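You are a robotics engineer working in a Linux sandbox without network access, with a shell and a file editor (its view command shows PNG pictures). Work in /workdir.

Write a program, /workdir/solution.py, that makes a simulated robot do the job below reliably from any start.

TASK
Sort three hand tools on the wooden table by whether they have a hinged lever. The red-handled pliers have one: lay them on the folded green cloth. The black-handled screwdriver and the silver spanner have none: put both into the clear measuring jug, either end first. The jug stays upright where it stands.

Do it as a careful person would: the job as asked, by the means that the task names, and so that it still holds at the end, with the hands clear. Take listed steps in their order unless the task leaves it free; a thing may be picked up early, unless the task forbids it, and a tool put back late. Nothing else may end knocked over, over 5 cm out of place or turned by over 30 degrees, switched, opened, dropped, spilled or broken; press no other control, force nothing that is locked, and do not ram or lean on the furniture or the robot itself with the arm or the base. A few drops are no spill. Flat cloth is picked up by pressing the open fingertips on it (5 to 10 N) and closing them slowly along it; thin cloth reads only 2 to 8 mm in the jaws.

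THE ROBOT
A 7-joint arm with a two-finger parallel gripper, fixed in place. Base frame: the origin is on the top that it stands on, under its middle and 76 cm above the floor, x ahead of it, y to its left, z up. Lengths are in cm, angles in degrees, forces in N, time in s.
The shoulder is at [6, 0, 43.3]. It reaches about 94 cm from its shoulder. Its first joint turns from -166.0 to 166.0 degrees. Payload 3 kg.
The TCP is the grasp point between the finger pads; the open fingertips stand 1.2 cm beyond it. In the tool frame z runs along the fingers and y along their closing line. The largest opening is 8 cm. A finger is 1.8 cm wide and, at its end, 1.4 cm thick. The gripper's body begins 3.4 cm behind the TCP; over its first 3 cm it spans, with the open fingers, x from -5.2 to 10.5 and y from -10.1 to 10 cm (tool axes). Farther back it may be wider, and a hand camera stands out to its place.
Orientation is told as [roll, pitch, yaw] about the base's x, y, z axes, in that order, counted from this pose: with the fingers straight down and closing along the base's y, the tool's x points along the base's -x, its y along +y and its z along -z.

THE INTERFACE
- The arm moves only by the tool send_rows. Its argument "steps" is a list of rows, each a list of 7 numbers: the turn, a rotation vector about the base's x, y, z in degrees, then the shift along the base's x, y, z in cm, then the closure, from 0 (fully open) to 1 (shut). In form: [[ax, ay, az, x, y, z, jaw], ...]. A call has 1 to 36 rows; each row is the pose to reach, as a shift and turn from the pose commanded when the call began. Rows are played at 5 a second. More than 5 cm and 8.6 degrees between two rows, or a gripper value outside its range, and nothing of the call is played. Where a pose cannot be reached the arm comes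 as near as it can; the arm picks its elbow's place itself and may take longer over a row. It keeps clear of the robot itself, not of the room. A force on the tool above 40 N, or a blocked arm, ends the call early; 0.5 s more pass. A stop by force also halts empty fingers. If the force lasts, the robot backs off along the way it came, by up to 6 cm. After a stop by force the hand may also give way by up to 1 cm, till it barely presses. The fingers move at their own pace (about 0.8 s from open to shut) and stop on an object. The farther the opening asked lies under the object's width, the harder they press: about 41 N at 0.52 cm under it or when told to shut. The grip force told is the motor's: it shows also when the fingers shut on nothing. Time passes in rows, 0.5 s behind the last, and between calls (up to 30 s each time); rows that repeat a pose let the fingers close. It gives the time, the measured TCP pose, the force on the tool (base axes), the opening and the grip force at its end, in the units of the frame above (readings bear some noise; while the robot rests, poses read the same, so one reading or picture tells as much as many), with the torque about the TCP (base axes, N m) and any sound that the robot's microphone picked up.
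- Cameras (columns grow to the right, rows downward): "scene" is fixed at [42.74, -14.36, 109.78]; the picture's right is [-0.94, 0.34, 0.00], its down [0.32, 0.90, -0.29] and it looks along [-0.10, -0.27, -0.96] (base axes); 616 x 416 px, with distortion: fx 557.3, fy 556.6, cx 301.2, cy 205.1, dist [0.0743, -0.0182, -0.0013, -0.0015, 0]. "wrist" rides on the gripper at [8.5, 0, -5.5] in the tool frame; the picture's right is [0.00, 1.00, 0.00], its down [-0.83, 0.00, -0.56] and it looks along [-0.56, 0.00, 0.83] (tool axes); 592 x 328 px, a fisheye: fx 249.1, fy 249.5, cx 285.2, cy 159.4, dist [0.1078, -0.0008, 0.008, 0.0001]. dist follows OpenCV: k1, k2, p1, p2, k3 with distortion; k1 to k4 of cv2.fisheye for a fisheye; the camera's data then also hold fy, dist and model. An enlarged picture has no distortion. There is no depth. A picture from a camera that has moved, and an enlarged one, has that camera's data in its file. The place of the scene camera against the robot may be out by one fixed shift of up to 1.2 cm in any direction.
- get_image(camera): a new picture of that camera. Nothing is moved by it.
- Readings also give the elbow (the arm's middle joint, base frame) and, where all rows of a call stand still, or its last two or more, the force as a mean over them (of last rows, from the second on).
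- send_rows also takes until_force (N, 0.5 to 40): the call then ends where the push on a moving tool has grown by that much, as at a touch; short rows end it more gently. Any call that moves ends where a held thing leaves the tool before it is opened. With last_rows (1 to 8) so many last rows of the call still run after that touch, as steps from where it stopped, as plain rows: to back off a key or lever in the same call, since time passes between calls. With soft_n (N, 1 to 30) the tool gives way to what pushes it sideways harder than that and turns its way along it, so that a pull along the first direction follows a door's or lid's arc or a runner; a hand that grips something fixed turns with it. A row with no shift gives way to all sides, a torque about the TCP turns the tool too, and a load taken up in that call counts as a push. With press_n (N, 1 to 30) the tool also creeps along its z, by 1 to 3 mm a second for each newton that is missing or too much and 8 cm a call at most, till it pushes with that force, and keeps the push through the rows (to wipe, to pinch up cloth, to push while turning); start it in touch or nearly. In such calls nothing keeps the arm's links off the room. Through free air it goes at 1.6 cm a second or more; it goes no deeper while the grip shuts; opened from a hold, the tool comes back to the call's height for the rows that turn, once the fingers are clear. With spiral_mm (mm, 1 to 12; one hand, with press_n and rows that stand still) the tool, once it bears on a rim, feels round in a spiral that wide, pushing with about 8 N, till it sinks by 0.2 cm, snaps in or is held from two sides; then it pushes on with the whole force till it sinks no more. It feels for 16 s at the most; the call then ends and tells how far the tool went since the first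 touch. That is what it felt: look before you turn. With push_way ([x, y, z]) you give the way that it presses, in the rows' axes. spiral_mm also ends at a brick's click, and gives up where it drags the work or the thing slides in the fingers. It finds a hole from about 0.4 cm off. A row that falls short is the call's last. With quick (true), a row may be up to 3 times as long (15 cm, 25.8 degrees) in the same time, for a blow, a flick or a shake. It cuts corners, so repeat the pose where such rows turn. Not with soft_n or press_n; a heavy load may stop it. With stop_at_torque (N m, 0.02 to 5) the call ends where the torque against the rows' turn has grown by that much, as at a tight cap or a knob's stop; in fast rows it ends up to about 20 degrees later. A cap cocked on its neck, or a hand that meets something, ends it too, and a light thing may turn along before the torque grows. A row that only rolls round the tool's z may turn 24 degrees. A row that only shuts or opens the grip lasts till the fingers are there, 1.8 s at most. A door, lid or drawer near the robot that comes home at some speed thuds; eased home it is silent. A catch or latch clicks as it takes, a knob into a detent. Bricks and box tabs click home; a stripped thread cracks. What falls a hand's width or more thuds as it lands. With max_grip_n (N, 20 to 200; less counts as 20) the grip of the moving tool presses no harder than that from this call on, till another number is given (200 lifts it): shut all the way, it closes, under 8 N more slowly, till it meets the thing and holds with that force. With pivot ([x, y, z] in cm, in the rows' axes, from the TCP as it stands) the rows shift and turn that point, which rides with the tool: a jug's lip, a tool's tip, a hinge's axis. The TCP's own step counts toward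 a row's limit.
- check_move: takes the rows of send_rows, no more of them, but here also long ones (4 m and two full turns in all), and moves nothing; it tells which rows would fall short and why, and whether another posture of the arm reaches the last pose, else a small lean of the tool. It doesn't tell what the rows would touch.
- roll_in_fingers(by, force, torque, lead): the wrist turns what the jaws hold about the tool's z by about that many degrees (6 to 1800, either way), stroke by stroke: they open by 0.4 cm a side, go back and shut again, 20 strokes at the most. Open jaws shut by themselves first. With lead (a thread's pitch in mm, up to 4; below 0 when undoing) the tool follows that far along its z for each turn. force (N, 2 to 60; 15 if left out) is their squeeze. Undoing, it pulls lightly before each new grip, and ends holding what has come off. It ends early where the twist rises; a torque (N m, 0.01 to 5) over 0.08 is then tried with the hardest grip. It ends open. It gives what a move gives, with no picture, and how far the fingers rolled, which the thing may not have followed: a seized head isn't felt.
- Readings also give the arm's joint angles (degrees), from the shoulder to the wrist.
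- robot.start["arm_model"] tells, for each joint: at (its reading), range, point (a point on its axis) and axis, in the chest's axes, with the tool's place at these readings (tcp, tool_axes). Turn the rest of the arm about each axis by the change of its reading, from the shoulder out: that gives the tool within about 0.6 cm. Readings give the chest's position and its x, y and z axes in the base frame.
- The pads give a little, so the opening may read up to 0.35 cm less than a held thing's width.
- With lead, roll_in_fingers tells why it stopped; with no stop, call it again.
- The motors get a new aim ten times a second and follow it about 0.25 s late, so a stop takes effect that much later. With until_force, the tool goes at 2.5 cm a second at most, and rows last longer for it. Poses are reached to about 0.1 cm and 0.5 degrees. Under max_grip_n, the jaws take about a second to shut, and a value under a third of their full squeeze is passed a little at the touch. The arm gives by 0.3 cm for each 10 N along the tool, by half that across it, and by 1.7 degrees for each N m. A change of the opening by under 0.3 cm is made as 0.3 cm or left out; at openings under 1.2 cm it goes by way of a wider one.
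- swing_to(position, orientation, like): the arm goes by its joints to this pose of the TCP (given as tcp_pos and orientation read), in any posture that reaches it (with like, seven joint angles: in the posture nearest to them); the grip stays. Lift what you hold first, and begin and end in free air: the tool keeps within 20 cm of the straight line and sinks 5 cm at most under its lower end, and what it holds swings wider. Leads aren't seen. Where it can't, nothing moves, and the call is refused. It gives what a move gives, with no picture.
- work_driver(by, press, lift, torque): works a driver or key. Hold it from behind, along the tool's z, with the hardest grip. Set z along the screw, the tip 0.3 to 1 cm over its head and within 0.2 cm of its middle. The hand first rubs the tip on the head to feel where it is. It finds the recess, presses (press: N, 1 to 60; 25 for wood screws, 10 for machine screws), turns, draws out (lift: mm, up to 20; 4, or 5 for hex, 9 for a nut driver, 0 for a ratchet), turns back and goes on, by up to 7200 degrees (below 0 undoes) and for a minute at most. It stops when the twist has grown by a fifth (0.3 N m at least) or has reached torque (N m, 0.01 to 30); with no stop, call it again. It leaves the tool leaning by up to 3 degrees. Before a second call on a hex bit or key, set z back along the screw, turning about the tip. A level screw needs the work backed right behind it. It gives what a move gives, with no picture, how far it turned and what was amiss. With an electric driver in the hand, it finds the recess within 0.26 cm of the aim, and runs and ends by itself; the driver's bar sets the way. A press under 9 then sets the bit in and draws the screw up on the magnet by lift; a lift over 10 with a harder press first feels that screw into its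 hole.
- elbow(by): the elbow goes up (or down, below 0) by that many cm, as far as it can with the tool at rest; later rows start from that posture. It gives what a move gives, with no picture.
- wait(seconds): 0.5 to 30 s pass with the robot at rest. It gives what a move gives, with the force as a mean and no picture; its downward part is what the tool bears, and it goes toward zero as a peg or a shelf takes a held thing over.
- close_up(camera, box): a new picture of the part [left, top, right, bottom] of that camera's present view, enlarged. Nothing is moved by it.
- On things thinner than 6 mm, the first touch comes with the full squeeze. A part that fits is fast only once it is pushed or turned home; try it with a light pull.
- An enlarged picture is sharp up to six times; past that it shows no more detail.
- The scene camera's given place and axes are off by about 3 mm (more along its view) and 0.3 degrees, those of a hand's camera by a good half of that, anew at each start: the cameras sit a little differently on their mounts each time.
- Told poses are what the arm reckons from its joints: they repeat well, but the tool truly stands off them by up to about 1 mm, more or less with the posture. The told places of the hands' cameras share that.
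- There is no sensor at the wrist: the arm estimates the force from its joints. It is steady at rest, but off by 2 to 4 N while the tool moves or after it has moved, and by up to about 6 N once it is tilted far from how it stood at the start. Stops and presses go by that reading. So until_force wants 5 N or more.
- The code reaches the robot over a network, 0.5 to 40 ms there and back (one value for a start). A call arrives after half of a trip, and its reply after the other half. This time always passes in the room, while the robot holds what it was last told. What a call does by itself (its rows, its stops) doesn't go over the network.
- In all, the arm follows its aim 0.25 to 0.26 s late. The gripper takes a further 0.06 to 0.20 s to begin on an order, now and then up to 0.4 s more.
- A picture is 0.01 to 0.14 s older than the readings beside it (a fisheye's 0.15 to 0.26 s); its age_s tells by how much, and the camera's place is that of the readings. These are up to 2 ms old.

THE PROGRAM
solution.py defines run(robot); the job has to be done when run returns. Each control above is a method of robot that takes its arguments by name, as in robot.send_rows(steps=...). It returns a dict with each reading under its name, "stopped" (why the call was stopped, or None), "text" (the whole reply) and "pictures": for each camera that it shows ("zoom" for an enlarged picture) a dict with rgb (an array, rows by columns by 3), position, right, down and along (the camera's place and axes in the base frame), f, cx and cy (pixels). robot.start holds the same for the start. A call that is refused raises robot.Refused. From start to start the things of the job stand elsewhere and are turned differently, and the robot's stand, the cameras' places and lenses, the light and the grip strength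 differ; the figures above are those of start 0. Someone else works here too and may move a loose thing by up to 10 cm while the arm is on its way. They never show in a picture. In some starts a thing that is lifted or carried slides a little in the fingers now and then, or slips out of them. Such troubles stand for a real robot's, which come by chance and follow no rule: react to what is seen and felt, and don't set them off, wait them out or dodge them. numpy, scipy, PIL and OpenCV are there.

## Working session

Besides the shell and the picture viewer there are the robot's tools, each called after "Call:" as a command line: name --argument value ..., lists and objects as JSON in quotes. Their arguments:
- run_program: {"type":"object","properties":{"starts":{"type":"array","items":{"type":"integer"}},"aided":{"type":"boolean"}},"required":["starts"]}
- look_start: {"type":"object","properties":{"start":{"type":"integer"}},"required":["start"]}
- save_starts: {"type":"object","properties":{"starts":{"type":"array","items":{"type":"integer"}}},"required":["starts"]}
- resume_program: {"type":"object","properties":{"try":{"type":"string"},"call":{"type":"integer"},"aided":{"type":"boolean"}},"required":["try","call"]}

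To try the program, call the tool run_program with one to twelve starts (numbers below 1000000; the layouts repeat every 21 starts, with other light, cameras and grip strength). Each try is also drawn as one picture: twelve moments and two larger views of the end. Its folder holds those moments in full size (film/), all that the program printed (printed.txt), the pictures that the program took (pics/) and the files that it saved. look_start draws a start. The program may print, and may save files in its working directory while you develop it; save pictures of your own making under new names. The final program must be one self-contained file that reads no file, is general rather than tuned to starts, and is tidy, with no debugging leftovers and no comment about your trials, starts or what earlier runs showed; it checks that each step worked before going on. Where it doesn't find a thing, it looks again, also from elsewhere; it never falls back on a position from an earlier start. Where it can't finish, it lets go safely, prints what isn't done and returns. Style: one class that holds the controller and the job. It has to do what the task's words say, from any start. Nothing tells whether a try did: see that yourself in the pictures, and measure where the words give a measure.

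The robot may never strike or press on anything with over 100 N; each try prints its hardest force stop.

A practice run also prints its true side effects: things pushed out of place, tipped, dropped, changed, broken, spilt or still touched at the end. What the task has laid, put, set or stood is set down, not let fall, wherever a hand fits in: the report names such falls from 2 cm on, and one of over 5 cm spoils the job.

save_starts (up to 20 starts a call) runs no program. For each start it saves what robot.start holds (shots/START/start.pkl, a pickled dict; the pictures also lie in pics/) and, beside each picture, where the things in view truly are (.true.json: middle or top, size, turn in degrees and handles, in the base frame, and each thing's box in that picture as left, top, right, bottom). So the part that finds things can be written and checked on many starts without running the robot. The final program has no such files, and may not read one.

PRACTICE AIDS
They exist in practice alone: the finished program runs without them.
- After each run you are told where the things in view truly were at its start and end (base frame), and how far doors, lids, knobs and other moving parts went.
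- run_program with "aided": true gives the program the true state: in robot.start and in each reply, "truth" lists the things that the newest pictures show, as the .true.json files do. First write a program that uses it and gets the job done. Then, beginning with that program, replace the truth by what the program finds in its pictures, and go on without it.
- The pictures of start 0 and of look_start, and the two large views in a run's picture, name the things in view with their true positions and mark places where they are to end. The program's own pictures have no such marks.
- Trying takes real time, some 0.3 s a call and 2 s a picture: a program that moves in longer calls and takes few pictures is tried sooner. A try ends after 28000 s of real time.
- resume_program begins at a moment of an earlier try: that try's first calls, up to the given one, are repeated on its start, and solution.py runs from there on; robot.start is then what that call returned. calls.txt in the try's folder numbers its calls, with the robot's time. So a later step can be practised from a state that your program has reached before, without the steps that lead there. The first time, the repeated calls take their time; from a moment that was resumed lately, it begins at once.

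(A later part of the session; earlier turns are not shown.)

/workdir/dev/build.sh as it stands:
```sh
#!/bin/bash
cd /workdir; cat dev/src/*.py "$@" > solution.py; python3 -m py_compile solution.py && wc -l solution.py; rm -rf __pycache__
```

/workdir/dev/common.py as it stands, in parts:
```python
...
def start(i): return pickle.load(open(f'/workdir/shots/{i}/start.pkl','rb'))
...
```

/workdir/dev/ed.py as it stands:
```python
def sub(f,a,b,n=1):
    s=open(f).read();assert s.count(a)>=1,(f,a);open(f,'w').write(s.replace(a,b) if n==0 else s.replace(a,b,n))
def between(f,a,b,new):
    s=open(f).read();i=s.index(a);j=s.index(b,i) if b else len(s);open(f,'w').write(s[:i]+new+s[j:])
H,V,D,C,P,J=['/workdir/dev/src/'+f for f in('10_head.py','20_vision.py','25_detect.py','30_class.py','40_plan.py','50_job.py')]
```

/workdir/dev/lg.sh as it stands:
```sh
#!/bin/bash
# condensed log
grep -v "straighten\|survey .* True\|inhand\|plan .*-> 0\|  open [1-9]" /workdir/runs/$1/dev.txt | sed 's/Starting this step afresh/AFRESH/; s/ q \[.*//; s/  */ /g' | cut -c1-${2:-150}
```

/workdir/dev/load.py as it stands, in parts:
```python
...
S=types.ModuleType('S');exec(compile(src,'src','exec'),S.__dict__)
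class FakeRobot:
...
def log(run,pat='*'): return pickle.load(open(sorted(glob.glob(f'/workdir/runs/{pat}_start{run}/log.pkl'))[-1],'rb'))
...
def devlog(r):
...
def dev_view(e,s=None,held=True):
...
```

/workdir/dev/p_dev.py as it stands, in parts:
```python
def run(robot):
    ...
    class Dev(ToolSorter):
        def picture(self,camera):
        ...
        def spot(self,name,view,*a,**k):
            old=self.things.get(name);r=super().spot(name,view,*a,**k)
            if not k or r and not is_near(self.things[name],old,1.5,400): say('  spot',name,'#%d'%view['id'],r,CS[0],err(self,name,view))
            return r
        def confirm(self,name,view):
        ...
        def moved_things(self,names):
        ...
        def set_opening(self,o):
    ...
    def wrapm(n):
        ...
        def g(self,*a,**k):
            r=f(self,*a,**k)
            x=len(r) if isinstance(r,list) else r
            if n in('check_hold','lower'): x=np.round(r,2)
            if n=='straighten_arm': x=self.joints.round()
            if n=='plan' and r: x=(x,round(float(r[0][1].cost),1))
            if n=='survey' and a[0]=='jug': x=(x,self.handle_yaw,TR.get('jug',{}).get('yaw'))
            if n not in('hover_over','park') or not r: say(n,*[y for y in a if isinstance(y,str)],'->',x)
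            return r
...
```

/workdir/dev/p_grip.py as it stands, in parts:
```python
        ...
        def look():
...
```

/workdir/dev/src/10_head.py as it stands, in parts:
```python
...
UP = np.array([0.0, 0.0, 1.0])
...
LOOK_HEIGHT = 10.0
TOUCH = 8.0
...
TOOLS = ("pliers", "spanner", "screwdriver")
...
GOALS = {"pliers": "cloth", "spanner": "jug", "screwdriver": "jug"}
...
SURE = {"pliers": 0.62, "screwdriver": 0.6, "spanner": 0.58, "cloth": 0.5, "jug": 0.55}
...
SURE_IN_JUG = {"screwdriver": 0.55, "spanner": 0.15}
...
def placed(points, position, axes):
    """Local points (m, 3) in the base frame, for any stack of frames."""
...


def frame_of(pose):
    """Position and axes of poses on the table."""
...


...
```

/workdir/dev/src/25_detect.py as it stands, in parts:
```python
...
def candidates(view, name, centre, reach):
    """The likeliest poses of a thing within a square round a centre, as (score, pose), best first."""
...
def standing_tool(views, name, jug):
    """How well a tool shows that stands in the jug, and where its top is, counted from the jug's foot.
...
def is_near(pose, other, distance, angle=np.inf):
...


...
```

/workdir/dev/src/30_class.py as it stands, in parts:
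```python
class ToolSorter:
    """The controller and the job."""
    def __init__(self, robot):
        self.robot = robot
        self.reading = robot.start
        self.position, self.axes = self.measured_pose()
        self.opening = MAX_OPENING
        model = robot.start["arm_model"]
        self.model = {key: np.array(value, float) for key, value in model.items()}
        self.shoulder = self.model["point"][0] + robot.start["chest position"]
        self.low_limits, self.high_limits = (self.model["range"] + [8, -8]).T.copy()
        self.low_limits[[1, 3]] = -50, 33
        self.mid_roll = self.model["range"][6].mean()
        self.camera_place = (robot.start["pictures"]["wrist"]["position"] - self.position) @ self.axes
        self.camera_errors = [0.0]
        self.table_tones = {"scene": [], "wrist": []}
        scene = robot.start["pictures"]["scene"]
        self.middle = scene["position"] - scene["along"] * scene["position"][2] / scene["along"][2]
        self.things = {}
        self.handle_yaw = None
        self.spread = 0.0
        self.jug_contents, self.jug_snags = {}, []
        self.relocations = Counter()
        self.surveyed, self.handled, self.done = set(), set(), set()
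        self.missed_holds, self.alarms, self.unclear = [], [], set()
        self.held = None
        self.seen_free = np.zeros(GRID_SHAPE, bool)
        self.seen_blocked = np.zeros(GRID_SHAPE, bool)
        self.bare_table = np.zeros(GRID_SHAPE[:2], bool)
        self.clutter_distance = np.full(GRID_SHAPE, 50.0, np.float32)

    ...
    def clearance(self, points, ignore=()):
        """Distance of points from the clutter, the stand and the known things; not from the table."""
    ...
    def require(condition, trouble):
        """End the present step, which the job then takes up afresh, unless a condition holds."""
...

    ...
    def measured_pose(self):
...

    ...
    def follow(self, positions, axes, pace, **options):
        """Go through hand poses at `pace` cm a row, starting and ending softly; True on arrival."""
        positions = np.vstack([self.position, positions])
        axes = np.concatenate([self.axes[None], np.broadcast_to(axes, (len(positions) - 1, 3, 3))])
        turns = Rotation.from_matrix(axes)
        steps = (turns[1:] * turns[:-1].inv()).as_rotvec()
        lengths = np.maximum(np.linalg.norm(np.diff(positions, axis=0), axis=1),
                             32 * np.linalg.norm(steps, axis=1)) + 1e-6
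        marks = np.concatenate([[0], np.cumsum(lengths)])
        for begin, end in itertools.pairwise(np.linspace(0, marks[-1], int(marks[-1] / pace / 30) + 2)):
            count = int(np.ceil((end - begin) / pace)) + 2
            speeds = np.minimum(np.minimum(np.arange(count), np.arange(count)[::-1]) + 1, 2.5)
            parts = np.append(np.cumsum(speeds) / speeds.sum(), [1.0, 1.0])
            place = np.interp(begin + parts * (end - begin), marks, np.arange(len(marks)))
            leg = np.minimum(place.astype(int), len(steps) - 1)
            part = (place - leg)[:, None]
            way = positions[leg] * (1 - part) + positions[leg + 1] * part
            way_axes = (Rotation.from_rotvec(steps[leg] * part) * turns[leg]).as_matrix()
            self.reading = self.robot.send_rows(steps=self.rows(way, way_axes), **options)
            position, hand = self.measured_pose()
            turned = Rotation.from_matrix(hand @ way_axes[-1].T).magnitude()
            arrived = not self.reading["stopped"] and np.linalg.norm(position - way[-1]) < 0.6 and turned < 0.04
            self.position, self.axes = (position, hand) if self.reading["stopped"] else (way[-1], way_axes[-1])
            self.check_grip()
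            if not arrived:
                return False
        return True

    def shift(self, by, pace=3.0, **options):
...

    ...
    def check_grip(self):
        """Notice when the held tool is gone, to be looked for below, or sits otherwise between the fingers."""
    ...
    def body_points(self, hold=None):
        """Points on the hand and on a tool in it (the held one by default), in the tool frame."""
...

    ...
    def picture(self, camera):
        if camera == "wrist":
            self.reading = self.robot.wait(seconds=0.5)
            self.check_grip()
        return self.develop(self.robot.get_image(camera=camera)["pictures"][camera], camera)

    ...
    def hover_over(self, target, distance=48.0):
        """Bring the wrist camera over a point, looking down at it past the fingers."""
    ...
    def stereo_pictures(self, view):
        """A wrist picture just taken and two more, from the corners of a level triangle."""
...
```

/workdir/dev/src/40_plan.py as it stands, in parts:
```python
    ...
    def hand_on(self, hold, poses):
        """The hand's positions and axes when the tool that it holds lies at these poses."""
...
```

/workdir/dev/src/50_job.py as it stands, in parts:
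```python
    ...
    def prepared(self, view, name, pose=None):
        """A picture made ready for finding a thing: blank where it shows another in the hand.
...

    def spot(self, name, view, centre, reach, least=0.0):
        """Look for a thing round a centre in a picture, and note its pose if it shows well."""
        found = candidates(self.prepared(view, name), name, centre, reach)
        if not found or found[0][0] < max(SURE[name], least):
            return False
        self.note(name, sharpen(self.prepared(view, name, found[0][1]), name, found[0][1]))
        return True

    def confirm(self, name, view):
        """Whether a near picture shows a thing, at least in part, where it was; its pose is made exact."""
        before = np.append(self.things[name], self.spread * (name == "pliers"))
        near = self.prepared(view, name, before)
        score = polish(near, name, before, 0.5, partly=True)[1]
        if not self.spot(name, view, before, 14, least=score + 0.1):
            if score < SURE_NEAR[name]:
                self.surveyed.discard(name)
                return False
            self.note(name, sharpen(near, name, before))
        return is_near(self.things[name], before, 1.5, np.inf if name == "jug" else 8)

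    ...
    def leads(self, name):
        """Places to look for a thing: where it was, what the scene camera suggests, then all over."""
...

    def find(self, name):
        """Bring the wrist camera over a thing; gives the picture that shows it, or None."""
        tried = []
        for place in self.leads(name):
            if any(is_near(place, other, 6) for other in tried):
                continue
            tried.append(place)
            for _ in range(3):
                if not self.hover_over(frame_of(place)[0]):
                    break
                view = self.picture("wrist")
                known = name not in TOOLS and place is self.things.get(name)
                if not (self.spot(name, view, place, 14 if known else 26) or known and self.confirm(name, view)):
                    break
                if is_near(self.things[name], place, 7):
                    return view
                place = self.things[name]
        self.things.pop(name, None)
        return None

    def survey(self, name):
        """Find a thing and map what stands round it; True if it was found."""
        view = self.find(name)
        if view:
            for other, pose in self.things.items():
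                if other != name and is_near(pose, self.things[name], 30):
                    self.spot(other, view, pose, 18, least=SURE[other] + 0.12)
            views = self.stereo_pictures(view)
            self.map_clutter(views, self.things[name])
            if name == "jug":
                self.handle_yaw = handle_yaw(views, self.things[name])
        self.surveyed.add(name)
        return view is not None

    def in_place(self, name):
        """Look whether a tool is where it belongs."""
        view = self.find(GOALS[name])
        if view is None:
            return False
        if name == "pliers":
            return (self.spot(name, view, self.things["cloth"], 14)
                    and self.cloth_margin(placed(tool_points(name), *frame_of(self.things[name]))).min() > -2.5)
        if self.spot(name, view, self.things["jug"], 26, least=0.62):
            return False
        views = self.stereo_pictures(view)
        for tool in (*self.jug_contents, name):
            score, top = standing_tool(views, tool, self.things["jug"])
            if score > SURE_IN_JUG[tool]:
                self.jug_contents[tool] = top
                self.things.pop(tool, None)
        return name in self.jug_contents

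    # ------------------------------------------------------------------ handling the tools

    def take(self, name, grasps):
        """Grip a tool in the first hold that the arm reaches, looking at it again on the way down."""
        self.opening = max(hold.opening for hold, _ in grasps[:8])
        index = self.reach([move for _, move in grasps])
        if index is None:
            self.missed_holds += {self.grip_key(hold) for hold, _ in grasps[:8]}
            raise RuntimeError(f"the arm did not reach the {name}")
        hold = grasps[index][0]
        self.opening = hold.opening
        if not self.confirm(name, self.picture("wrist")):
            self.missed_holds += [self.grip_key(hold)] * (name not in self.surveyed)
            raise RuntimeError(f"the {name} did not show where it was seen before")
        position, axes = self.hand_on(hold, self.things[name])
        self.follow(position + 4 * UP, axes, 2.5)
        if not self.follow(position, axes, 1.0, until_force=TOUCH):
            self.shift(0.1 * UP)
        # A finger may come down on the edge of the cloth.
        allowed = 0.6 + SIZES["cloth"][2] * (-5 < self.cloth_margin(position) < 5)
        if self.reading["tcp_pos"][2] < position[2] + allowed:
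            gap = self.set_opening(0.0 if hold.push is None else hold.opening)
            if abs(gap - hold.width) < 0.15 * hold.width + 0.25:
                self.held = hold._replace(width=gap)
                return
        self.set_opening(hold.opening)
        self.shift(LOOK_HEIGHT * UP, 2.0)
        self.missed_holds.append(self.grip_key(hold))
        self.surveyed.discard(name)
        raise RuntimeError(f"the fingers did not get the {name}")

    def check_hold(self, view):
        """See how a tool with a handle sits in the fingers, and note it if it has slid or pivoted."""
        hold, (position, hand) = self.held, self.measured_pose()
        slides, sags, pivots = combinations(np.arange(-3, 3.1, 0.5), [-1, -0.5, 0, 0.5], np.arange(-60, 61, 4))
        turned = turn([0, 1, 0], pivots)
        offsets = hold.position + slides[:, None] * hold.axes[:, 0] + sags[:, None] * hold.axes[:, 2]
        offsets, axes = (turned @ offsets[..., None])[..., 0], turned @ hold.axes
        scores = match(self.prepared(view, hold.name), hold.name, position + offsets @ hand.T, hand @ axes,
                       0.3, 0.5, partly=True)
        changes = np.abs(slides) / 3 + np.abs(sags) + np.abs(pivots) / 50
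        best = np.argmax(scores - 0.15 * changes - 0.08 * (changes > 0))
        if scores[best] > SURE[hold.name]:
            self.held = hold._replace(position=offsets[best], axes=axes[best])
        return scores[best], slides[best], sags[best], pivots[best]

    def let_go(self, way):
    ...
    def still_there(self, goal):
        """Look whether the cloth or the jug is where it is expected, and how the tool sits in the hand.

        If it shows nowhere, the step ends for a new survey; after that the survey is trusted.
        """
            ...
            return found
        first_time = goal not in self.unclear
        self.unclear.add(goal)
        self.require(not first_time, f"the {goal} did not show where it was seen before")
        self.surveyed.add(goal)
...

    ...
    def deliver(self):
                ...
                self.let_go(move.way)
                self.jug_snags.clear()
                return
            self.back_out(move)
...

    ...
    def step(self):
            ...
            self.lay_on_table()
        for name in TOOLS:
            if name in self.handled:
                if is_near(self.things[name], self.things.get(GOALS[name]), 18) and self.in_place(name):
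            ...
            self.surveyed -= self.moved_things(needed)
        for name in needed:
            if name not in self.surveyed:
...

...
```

```bash
cd /workdir/dev; cat > e1.py <<'E'
from ed import *
sub(J,'''    def spot(self, name, view, centre, reach, least=0.0):
        """Look for a thing round a centre in a picture, and note its pose if it shows well."""
        found = candidates(self.prepared(view, name), name, centre, reach)
        if not found or found[0][0] < max(SURE[name], least):''','''    def spot(self, name, view, centre, reach, extra=0.0):
        """Look for a thing round a centre in a picture, and note its pose if it scores `extra` over a sure find."""
        found = candidates(self.prepared(view, name), name, centre, reach)
        if not found or found[0][0] < SURE[name] + extra:''')
sub(J,"least=score + 0.1)","extra=max(0.0, score + 0.1 - SURE[name]))")
sub(J,"least=SURE[other] + 0.12)","extra=0.12)")
sub(J,"26, least=0.62)","26, extra=0.04)")
between(J,"    def find(","    def survey(",'''    def look_for(self, name, place, extra=0.0):
        """Look down on a place, and follow up if a thing shows near it; gives the picture over it, or None."""
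        for _ in range(3):
            if not self.hover_over(frame_of(place)[0]):
                break
            view = self.picture("wrist")
            known = name not in TOOLS and place is self.things.get(name)
            if not (self.spot(name, view, place, 14 if known else 26, extra) or known and self.confirm(name, view)):
                break
            if is_near(self.things[name], place, 7):
                return view
            place = self.things[name]
        return None

    def find(self, name):
        """Bring the wrist camera over a thing; gives the picture that shows it, or None."""
        tried = []
        for place in self.leads(name):
            if not any(is_near(place, other, 6) for other in tried):
                tried.append(place)
                if view := self.look_for(name, place):
                    return view
        # A thing that lies awkwardly shows less clearly, so the likeliest place gets a second look.
        view = self.look_for(name, tried[0], -0.08)
        if view is None:
            self.things.pop(name, None)
        return view

''')
between(J,'''        if not self.confirm(name, self.picture("wrist")):''','''        position, axes = self.hand_on(hold, self.things[name])''','''        surveyed = self.things[name]
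        if not self.confirm(name, self.picture("wrist")):
            if not (self.doubted_before(name) and is_near(self.things[name], surveyed, 2.5)):
                raise RuntimeError(f"the {name} did not show where it was seen before")
            self.things[name] = surveyed
        self.unclear.discard(name)
''')
sub(J,'''                self.held = hold._replace(width=gap)
                return
''','''                self.held = hold._replace(width=gap)
                return
            if name == "spanner" and 0.25 < gap < 1.0:
                self.tip_over(hold.opening)
                self.surveyed.discard(name)
                raise RuntimeError("the spanner stood on its edge and was tipped over")
''')
sub(J,'''    def check_hold(self''','''    def tip_over(self, opening):
        """Push over what stands on its edge between the fingers, with one fingertip and toward the freer side."""
        self.set_opening(opening)
        self.shift(1.3 * UP, 1.0)
        sides = np.outer([-1, 1], self.axes[:, 1]) * (opening / 2 + 1.3)
        room = self.clearance(placed(self.body_points(), self.position + sides, self.axes), ["spanner"]).min(1)
        self.shift(sides[room.argmax()], 1.0, until_force=TOUCH)
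        self.shift(LOOK_HEIGHT * UP, 2.0)

    def check_hold(self''')
sub(J,'''    def take(self''','''    def doubted_before(self, name):
        """Note that a near look disagrees with the survey of a thing; True if the last one did too."""
        before = name in self.unclear
        self.unclear.add(name)
        return before

    def take(self''')
sub(J,'''        first_time = goal not in self.unclear
        self.unclear.add(goal)
        self.require(not first_time, f''','''        self.require(self.doubted_before(goal), f''')
s=open('p_dev.py').read()
s=s.replace("if not k or r and not is_near","if not k and 'confirm' not in [f.name for f in traceback.extract_stack()[-3:]] or r and not is_near")
open('p_dev.py','w').write(s)
E
python e1.py; cat > /tmp/a.py <<'E'
import sys;sys.path.insert(0,'/workdir/dev')
from load import *
import warnings;warnings.simplefilter('ignore')
R={'spanner':[],'screwdriver':[]}
for f in sorted(glob.glob('/workdir/runs/02[45]*/log.pkl')):
    r=f.split('/')[-2];L=devlog(r);s=S.ToolSorter(FakeRobot(L[0]['start']));[dev_view(x,s) for x in L[:5]]
    for k,e in enumerate(L):
        if e['stack'][-2:]==['in_place','find'] and 'jug' in e['T']:
            for n in R:
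                if e['T'].get(n,{}).get('centre',[0,0,0])[2]>5:
                    F=S.candidates(dev_view(e,s),n,e['things']['jug'],26)
                    if F: R[n].append((round(float(F[0][0]),2),r[4:],k,round(np.linalg.norm(F[0][1][:2]-e['things']['jug'][:2]))))
for n in R: print(n,len(R[n]),sorted(R[n])[::-1][:7])
E
python /tmp/a.py; awk '$2>379 && $2<381' ../runs/025_start6/calls.txt | head -3; cd ..;  dev/build.sh dev/p_dev.py
```

```text
spanner 30 [(0.52, 'start44', 32, 25), (0.51, 'start44', 40, 25), (0.51, 'start1', 60, 23), (0.51, 'start1', 47, 25), (0.5, 'start62', 26, 17), (0.5, 'start5', 54, 18), (0.5, 'start25', 35, 18)]
screwdriver 16 [(0.5, 'start35', 27, 3), (0.47, 'start12', 50, 1), (0.45, 'start62', 39, 7), (0.43, 'start35', 78, 2), (0.37, 'start25', 35, 37), (0.34, 'start44', 40, 9), (0.34, 'start18', 40, 2)]
295 379.3 s send_rows
296 379.4 s check_move
1726 solution.py
```

```bash
cd /workdir/dev; cat > e1.py <<'E'
from ed import *
sub(J,"view = self.look_for(name, tried[0], -0.08)","view = None if name in self.delivered else self.look_for(name, tried[0], -0.08)")
sub(J,'''                self.jug_snags.clear()
''','''                self.delivered.add(name)
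                self.jug_snags.clear()
''')
sub(J,'''        self.unclear.discard(name)
''','''        self.unclear.discard(name)
        self.delivered.discard(name)
''')
sub(C,"self.surveyed, self.handled, self.done = set(), set(), set()","self.surveyed, self.handled, self.delivered, self.done = set(), set(), set(), set()")
E
python e1.py; cd ..; dev/build.sh dev/p_dev.py; sed -n '200,206p' runs/025_start6/calls.txt | cut -c1-100
```

```text
1728 solution.py
200 265.2 s send_rows
201 266.1 s elbow
202 266.1 s check_move
203 269.4 s send_rows
204 269.5 s check_move
205 271.6 s send_rows
206 272.6 s wait
```

Call:
resume_program --try "025_start6" --call 206 --aided true

```text
start 6: the program crashed; ended at 273 s after 0 calls; force stops 0; side effects: none; picture: runs/026_start6/film.png
truly, at the start (base frame, cm): pliers middle [41.7, 35.5, 0.8], turned -74.0 degrees; folded cleaning cloth middle [20.4, 17.0, 1.0], turned 31.0 degrees; cross-head screwdriver middle [39.2, 55.5, 1.4], turned -129.0 degrees; measuring jug middle [58.3, 66.0, 7.3], turned -40.0 degrees; spanner middle [50.4, 46.1, 0.4], turned 149.0 degrees; right hood latch middle [-20.2, 64.6, 34.6], turned to 0.0 degrees (shut 90.0, open 0.0); filter basket lid middle [-1.2, 76.8, 16.5], turned to 10.8 degrees (shut 0.0, open 120.0); front right wheel middle [-8.3, 62.7, 7.5], turned to -0.0 degrees (shut 0.0, open 360.0); pump seal screw middle [-17.5, 46.6, 10.6], turned to 0.0 degrees (shut 0.0, open 720.0); pump grille middle [-23.6, 52.5, 15.6], turned 45.0 degrees; hood safety button middle [-20.5, 64.9, 15.1], slid to -0.0 (shut 0.0, open 0.3); track link middle [3.0, 50.0, 1.4], turned to 0.0 degrees (shut 0.0, open 50.0); track link middle [5.6, 47.8, 1.4], turned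 to 0.0 degrees (shut 0.0, open 50.0); track link middle [-0.8, 48.9, 1.4], turned to -0.0 degrees (shut 0.0, open 50.0); pump impeller middle [-23.6, 52.5, 13.8], turned to 0.0 degrees (shut 0.0, open 360.0); track link middle [4.6, 44.1, 1.4], turned to 0.0 degrees (shut 0.0, open 50.0)
truly, at the end (base frame, cm): pliers middle [21.7, 16.5, 2.8], turned -156.0 degrees; folded cleaning cloth middle [20.5, 17.0, 1.0], turned 31.0 degrees; cross-head screwdriver middle [39.0, 55.3, 1.4], turned -128.0 degrees; measuring jug middle [57.8, 67.2, 7.3], turned -55.0 degrees; spanner middle [50.2, 55.9, 1.2], turned -67.0 degrees; ball bearing middle [43.2, 72.0, 0.8], turned 45.0 degrees; ball bearing middle [48.1, 77.2, 0.8], turned 45.0 degrees; yellow parts tray middle [44.6, 75.7, 1.1], turned 45.0 degrees; ball bearing middle [43.4, 77.3, 0.8], turned 45.0 degrees; pan-head screw middle [55.1, 82.7, 0.9], turned 53.0 degrees; pan-head screw middle [52.1, 86.1, 0.9], turned 35.0 degrees; red parts tray middle [55.5, 86.6, 1.1], turned 45.0 degrees; pan-head screw middle [59.0, 87.4, 0.9], turned 31.0 degrees; spare wheel middle [37.5, 84.8, 0.9], turned 45.0 degrees
truly, parts that move: right hood latch turns from 90 (shut) to 0 (open) degrees: 0 at the start, 0 to 0 on the way, 0 at the end; filter basket lid turns from 0 (shut) to 120 (open) degrees: 10.8 at the start, 10.8 to 10.8 on the way, 10.8 at the end; front right wheel turns from 0 (shut) to 360 (open) degrees: -0 at the start, -0 to -0 on the way, -0 at the end; pump seal screw turns from 0 (shut) to 720 (open) degrees: 0 at the start, 0 to 0 on the way, 0 at the end; hood safety button slides from 0 (shut) to 3 (open) mm: -0 at the start, -0 to -0 on the way, -0 at the end; track link turns from 0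 (shut) to 50 (open) degrees: 0 at the start, 0 to 0 on the way, 0 at the end; track link turns from 0 (shut) to 50 (open) degrees: 0 at the start, 0 to 0 on the way, 0 at the end; track link turns from 0 (shut) to 50 (open) degrees: -0 at the start, -0 to -0 on the way, -0 at the end
Traceback (most recent call last):
  File "solution.py", line 1723, in run
    s=Dev(R());s.touched=set();s.chk='';t0=time.time();np.set_printoptions(suppress=True,linewidth=200)
  File "solution.py", line 581, in __init__
    self.camera_place = (robot.start["pictures"]["wrist"]["position"] - self.position) @ self.axes
                         ~~~~~~~~~~~~~~~~~~~~~~~^^^^^^^^^
KeyError: 'wrist'
```

```bash
cd /workdir/dev; python - <<'E'
s=open('p_dev.py').read()
s=s.replace("    s=Dev(R());","""    resumed=len(robot.start.get('pictures',{}))<2
    if resumed: robot.start['pictures']={c:robot.get_image(camera=c)['pictures'][c] for c in('scene','wrist')}
    s=Dev(R());s.done|={'pliers'} if resumed else set();""")
open('p_dev.py','w').write(s)
E
cd ..; dev/build.sh dev/p_dev.py
```

```text
1730 solution.py
```

Call:
resume_program --try "025_start6" --call 206 --aided true

```text
start 6: the program ran to its end; ended at 729 s after 341 calls; force stops 0; side effects: none; picture: runs/027_start6/film.png
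truly, at the start (base frame, cm): pliers middle [41.7, 35.5, 0.8], turned -74.0 degrees; folded cleaning cloth middle [20.4, 17.0, 1.0], turned 31.0 degrees; cross-head screwdriver middle [39.2, 55.5, 1.4], turned -129.0 degrees; measuring jug middle [58.3, 66.0, 7.3], turned -40.0 degrees; spanner middle [50.4, 46.1, 0.4], turned 149.0 degrees; right hood latch middle [-20.2, 64.6, 34.6], turned to 0.0 degrees (shut 90.0, open 0.0); filter basket lid middle [-1.2, 76.8, 16.5], turned to 10.8 degrees (shut 0.0, open 120.0); front right wheel middle [-8.3, 62.7, 7.5], turned to -0.0 degrees (shut 0.0, open 360.0); pump seal screw middle [-17.5, 46.6, 10.6], turned to 0.0 degrees (shut 0.0, open 720.0); pump grille middle [-23.6, 52.5, 15.6], turned 45.0 degrees; hood safety button middle [-20.5, 64.9, 15.1], slid to -0.0 (shut 0.0, open 0.3); track link middle [3.0, 50.0, 1.4], turned to 0.0 degrees (shut 0.0, open 50.0); track link middle [5.6, 47.8, 1.4], turned to 0.0 degrees (shut 0.0, open 50.0); track link middle [-0.8, 48.9, 1.4], turned to -0.0 degrees (shut 0.0, open 50.0); pump impeller middle [-23.6, 52.5, 13.8], turned to 0.0 degrees (shut 0.0, open 360.0); track link middle [4.6, 44.1, 1.4], turned to 0.0 degrees (shut 0.0, open 50.0)
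truly, at the end (base frame, cm): pliers middle [21.7, 16.5, 2.8], turned -156.0 degrees; folded cleaning cloth middle [20.5, 17.0, 1.0], turned 31.0 degrees; cross-head screwdriver middle [55.2, 68.8, 8.4], turned -78.0 degrees; measuring jug middle [57.7, 67.3, 7.3], turned -55.0 degrees; spanner middle [56.4, 71.5, 8.6], turned -85.0 degrees; ball bearing middle [43.2, 72.0, 0.8], turned 45.0 degrees; yellow parts tray middle [44.6, 75.7, 1.1], turned 45.0 degrees; ball bearing middle [43.4, 77.3, 0.8], turned 45.0 degrees; ball bearing middle [48.1, 77.2, 0.8], turned 45.0 degrees
truly, parts that move: right hood latch turns from 90 (shut) to 0 (open) degrees: 0 at the start, 0 to 0 on the way, 0 at the end; filter basket lid turns from 0 (shut) to 120 (open) degrees: 10.8 at the start, 10.8 to 10.8 on the way, 10.8 at the end; front right wheel turns from 0 (shut) to 360 (open) degrees: -0 at the start, -0 to -0 on the way, -0 at the end; pump seal screw turns from 0 (shut) to 720 (open) degrees: 0 at the start, 0 to 0 on the way, 0 at the end; hood safety button slides from 0 (shut) to 3 (open) mm: -0 at the start, -0 to -0 on the way, -0 at the end; track link turns from 0 (shut) to 50 (open) degrees: 0 at the start, 0 to 0 on the way, 0 at the end; track link turns from 0 (shut) to 50 (open) degrees: 0 at the start, 0 to 0 on the way, 0 at the end; track link turns from 0 (shut) to 50 (open) degrees: -0 at the start, -0 to -0 on the way, -0 at the end
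474 Starting this step afresh: the spanner stood on its edge and was tipped over.
  729 end ['pliers', 'screwdriver', 'spanner'] real 554
```

```bash
cd /workdir; dev/lg.sh 027_start6 120 | grep -v "survey\|AFRESH" | head -42
```

```text
 274 FOLLOW short [52.1 67.6 48. ] goal [52.1 67.6 48. ] F [0.5, -1.9, -0.5] ['run', 'run', 'shift']
 279 FOLLOW short [50.5 37.3 46.2] goal [50.5 37.3 46.2] F [0.7, -0.7, -0.4] ['reach', 'glide', 'glide']
 279 GLIDE failed [ 58. 59. 13. 28. -36. 85. -108.] to [50. 37. 46.] ['park', 'travel_to_best', 'reach'] every row is in
 281 FOLLOW short [50.5 37.3 52.2] goal [50.5 37.3 52.2] F [0.2, -2.6, -0.7] ['travel_to_best', 'reach', 'shift']
 300 spot jug #4 True 0.67 [-0.17 0.01 0. ]
 317 spot screwdriver #8 True 0.85 [ 0.06 0.01 -1.04]
 334 spot spanner #12 False 0.54 
 356 spot spanner #14 False 0.56 
 375 spot spanner #16 False 0.52 
 383 spot spanner #17 False 0.51 
 392 spot spanner #18 True 0.58 [ -46.2 -35.52 -156.21]
 401 spot spanner #19 False 0.57 [ -46.2 -35.52 -156.21]
 412 spot spanner #20 False 0.33 [ -46.2 -35.52 -156.21]
 420 spot spanner #21 False 0.41 [ -46.2 -35.52 -156.21]
 428 spot spanner #22 False 0.34 [ -46.2 -35.52 -156.21]
 438 spot spanner #23 True 0.53 [0.83 0.92 0.46]
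 444 plan spanner flat -> (2, 3.7)
 458 confirm spanner #26 True 0.47 0.48 [0.53 0.78 0.87]
 465 open 0.0 gap 0.41 [51.8 54.3 1.6] tilt 35
 474 TRUTH moved spanner [50.2, 55.9, 1.2] -67.0 -> [49.3, 55.5, 0.4] -69.0
 486 spot spanner #28 True 0.79 [0.17 0.04 0.16]
 492 plan spanner flat -> (4, 1.3)
 502 confirm spanner #31 True 0.71 0.64 [ 0.12 -0.03 0.83]
 509 open 0.0 gap 1.33 [49.9 53.9 1.3] tilt 0
 524 lower -> 0.1
 524 release spanner [ 45. 40. -150.] z 1.3
 539 spot spanner #33 True 0.82 [0.11 0.15 0.06]
 545 plan spanner upright -> (4, 0.1)
 556 confirm spanner #36 True 0.78 0.7 [-0.03 0.03 0.71]
 563 open 0.0 gap 1.82 [51.6 44. 1.5] tilt 37
 576 confirm jug #37 True 0.6 0.57 [-0.39 -0.35 0. ]
 587 lower -> 0.29
 587 release spanner [ 56.4 68.4 -171.4] z 16.7
 606 spot jug #40 True 0.68 [ 0.27 -0.08 0. ]
 612 leaning spanner #40 0.19 top [56.1 73.7 15.8] true [56.2, 71.4, 8.6]
 612 in_place spanner -> True
 612 plan screwdriver flat -> (4, 0.0)
 623 confirm screwdriver #44 True 0.69 0.7 [-0.35 -0.16 -0.36]
 630 open 0.0 gap 3.03 [41.6 58.7 1.3] tilt 0
 646 lower -> 0.03
 646 release screwdriver [ 40. 50. -60.] z 1.3
 659 spot screwdriver #46 True 0.84 [ 0.13 -0.15 0.02]
```

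```bash
cd /workdir; cat > solution.py <<'E'
import numpy as np
def run(robot):
    def go(d,n=1,tag=''):
        rows=[[0,0,0,*(np.array(d)*(k+1)/n),0] for k in range(n)];r=robot.send_rows(steps=rows+rows[-1:]*2)
        print(tag,r['tcp_pos'],r['orientation'],r['stopped'],[l[:200] for l in r['text'].split('\n') if 'short' in l or 'reach' in l]);return r
    p=np.array(robot.start['tcp_pos']);go([0,0,15],5,'up');u=(p-[6,0,0])*[1,1,0];L=np.linalg.norm(u);u/=L
    go(u*(70-L),8,'out');go(u*15,8,'beyond');go(u*0,2,'stay');go(-u*15,8,'back 15');go(u*(8),8,'out8');go(u*(1.5),2,'out1.5');go(u*(1.5),2,'out1.5');go(u*(1.5),2,'out1.5');go(u*(1.5),2,'out1.5');go(u*(1.5),2,'out1.5');go(u*(1.5),2,'out1.5');go(-u*15,8,'back 15')
E
```

```text
(no output)
```

Call:
run_program --starts '[0]' --aided true

```text
start 0: the program ran to its end; ended at 22 s after 13 calls; force stops 0; side effects: none; picture: runs/028_start0/film.png
truly, at the start (base frame, cm): pliers middle [30.2, -43.0, 0.8], turned -11.0 degrees; folded cleaning cloth middle [19.1, -17.8, 1.0], turned 118.0 degrees; cross-head screwdriver middle [42.9, -30.7, 1.4], turned 68.0 degrees; measuring jug middle [51.9, -56.3, 7.3], turned 136.0 degrees; spanner middle [59.8, -33.5, 0.4], turned 10.0 degrees
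truly, at the end (base frame, cm): pliers middle [30.2, -43.0, 0.8], turned -11.0 degrees; folded cleaning cloth middle [19.1, -17.8, 1.0], turned 118.0 degrees; cross-head screwdriver middle [42.9, -30.7, 1.4], turned 68.0 degrees; measuring jug middle [51.9, -56.3, 7.3], turned 136.0 degrees; spanner middle [59.8, -33.5, 0.4], turned 10.0 degrees
up [20.21, -47.75, 53.58] [0.0, 0.0, 0.1] None []
out [26.03, -67.06, 53.56] [0.0, 0.0, 0.0] None []
beyond [27.05, -70.7, 53.57] [-0.1, 0.0, 0.0] None ['out of reach, approached as far as the arm can: row 3 (row 3: the arm is stretched; short by 1.9 cm and 0.0 degrees)']
stay [27.07, -70.68, 53.55] [0.0, 0.0, 0.0] None []
back 15 [22.76, -56.27, 53.52] [0.0, 0.0, 0.1] None []
out8 [25.08, -63.92, 53.53] [0.0, 0.0, 0.1] None []
out1.5 [25.49, -65.35, 53.51] [0.0, 0.0, 0.1] None []
out1.5 [25.93, -66.78, 53.54] [0.0, 0.0, 0.1] None []
out1.5 [26.36, -68.21, 53.53] [0.0, 0.0, 0.1] None []
out1.5 [26.81, -69.73, 53.53] [0.0, 0.0, 0.1] None []
out1.5 [27.06, -70.69, 53.63] [-0.1, -0.1, 0.0] None ['out of reach, approached as far as the arm can: row 2 (row 2: the arm is stretched; short by 0.5 cm and 0.0 degrees)']
out1.5 [27.08, -70.68, 53.48] [0.0, 0.0, 0.1] None ['out of reach, approached as far as the arm can: row 1 (row 1: the arm is stretched; short by 0.8 cm and 0.0 degrees)']
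back 15 [22.76, -56.28, 53.48] [0.0, 0.0, 0.1] None []
```

```bash
cd /workdir/dev; cat > e1.py <<'E'
from ed import *
between(C,'''            position, hand = self.measured_pose()
            turned =''','''        return True

    def shift(''','''            position, hand = self.measured_pose()
            cut_short = self.reading["stopped"] or "out of reach" in self.reading["text"]
            self.position, self.axes = (position, hand) if cut_short else (way[-1], way_axes[-1])
            self.check_grip()
            turned = Rotation.from_matrix(hand @ way_axes[-1].T).magnitude()
            if self.reading["stopped"] or np.linalg.norm(position - way[-1]) > 0.6 or turned > 0.04:
                return False
''')
sub(C,'''            self.reading = self.robot.wait(seconds=0.5)
''','''            self.reading = self.robot.wait(seconds=0.5)
            self.position, self.axes = self.measured_pose()
''')
sub(J,'''        return scores[best], slides[best], sags[best], pivots[best]
''','')
between(J,'''        if self.spot(name, view, self.things["jug"], 26, extra=0.04):''','''    # ------------------------------------------------------------------ handling''','''        tools = {name, *self.jug_contents}
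        outside = {tool for tool in tools if self.spot(tool, view, self.things["jug"], 26, extra=0.04)}
        views = self.stereo_pictures(view)
        for tool in tools:
            score, top = standing_tool(views, tool, self.things["jug"])
            if tool in outside:
                self.jug_contents.pop(tool, None)
                self.done.discard(tool)
            elif score > SURE_IN_JUG[tool]:
                self.jug_contents[tool] = top
                self.things.pop(tool, None)
        return name in self.jug_contents

''')
between(J,'''        for name in TOOLS:
            if name in self.handled:''','''        for name in needed:''','''        moved = self.moved_things(SURE.keys() - self.jug_contents.keys())
        self.surveyed -= moved
        self.handled |= {name for name in self.done if name in moved}
        for name in TOOLS:
            if name in self.handled:
                self.done.discard(name)
                if is_near(self.things[name], self.things.get(GOALS[name]), 18) and self.in_place(name):
                    self.done.add(name)
                self.handled.remove(name)
        left = [name for name in TOOLS if name not in self.done]
        needed = list(dict.fromkeys([GOALS[name] for name in left[::-1]] + left[::-1]))
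''')
s=open('p_dev.py').read()
s=s.replace("if n in('check_hold','lower'): x=np.round(r,2)","if n=='lower': x=np.round(r,2)\n            if n=='check_hold': x='same' if self.held is h0 or np.allclose(self.held.axes,h0.axes) and np.allclose(self.held.position,h0.position) else ((self.held.position-h0.position).round(1),round(np.degrees(Rotation.from_matrix(self.held.axes@h0.axes.T).magnitude())))").replace("            r=f(self,*a,**k)\n            x=len","            h0=self.held;r=f(self,*a,**k)\n            x=len")
open('p_dev.py','w').write(s)
E
python e1.py; sed -n '/def step/,/def withdraw/p' src/50_job.py
```

```text
    def step(self):
        """Clear up after the last step and check it, then take the next; False if there is none."""
        if self.held:
            self.lay_on_table()
        moved = self.moved_things(SURE.keys() - self.jug_contents.keys())
        self.surveyed -= moved
        self.handled |= {name for name in self.done if name in moved}
        for name in TOOLS:
            if name in self.handled:
                self.done.discard(name)
                if is_near(self.things[name], self.things.get(GOALS[name]), 18) and self.in_place(name):
                    self.done.add(name)
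                self.handled.remove(name)
        left = [name for name in TOOLS if name not in self.done]
        needed = list(dict.fromkeys([GOALS[name] for name in left[::-1]] + left[::-1]))
        for name in needed:
            if name not in self.surveyed:
                self.survey(name)
        left = [name for name in left if {name, GOALS[name]} <= self.things.keys()]
        return any(self.advance(name, use) for name, use in ORDER if name in left)

    def withdraw(self):
```

```bash
cd /workdir/dev; cat > e1.py <<'E'
from ed import *
sub(J,'''                if is_near(self.things[name], self.things.get(GOALS[name]), 18) and self.in_place(name):
''','''                # Pliers that have merely fallen on the cloth are still to be laid down.
                if (is_near(self.things[name], self.things.get(GOALS[name]), 18)
                        and (name != "pliers" or name in self.delivered) and self.in_place(name)):
''')
s=open('p_dev.py').read()
s=s.replace("s.done|={'pliers'} if resumed else set();","")
open('p_dev.py','w').write(s)
E
python e1.py; cd ..; dev/build.sh dev/p_dev.py
```

```text
1738 solution.py
```

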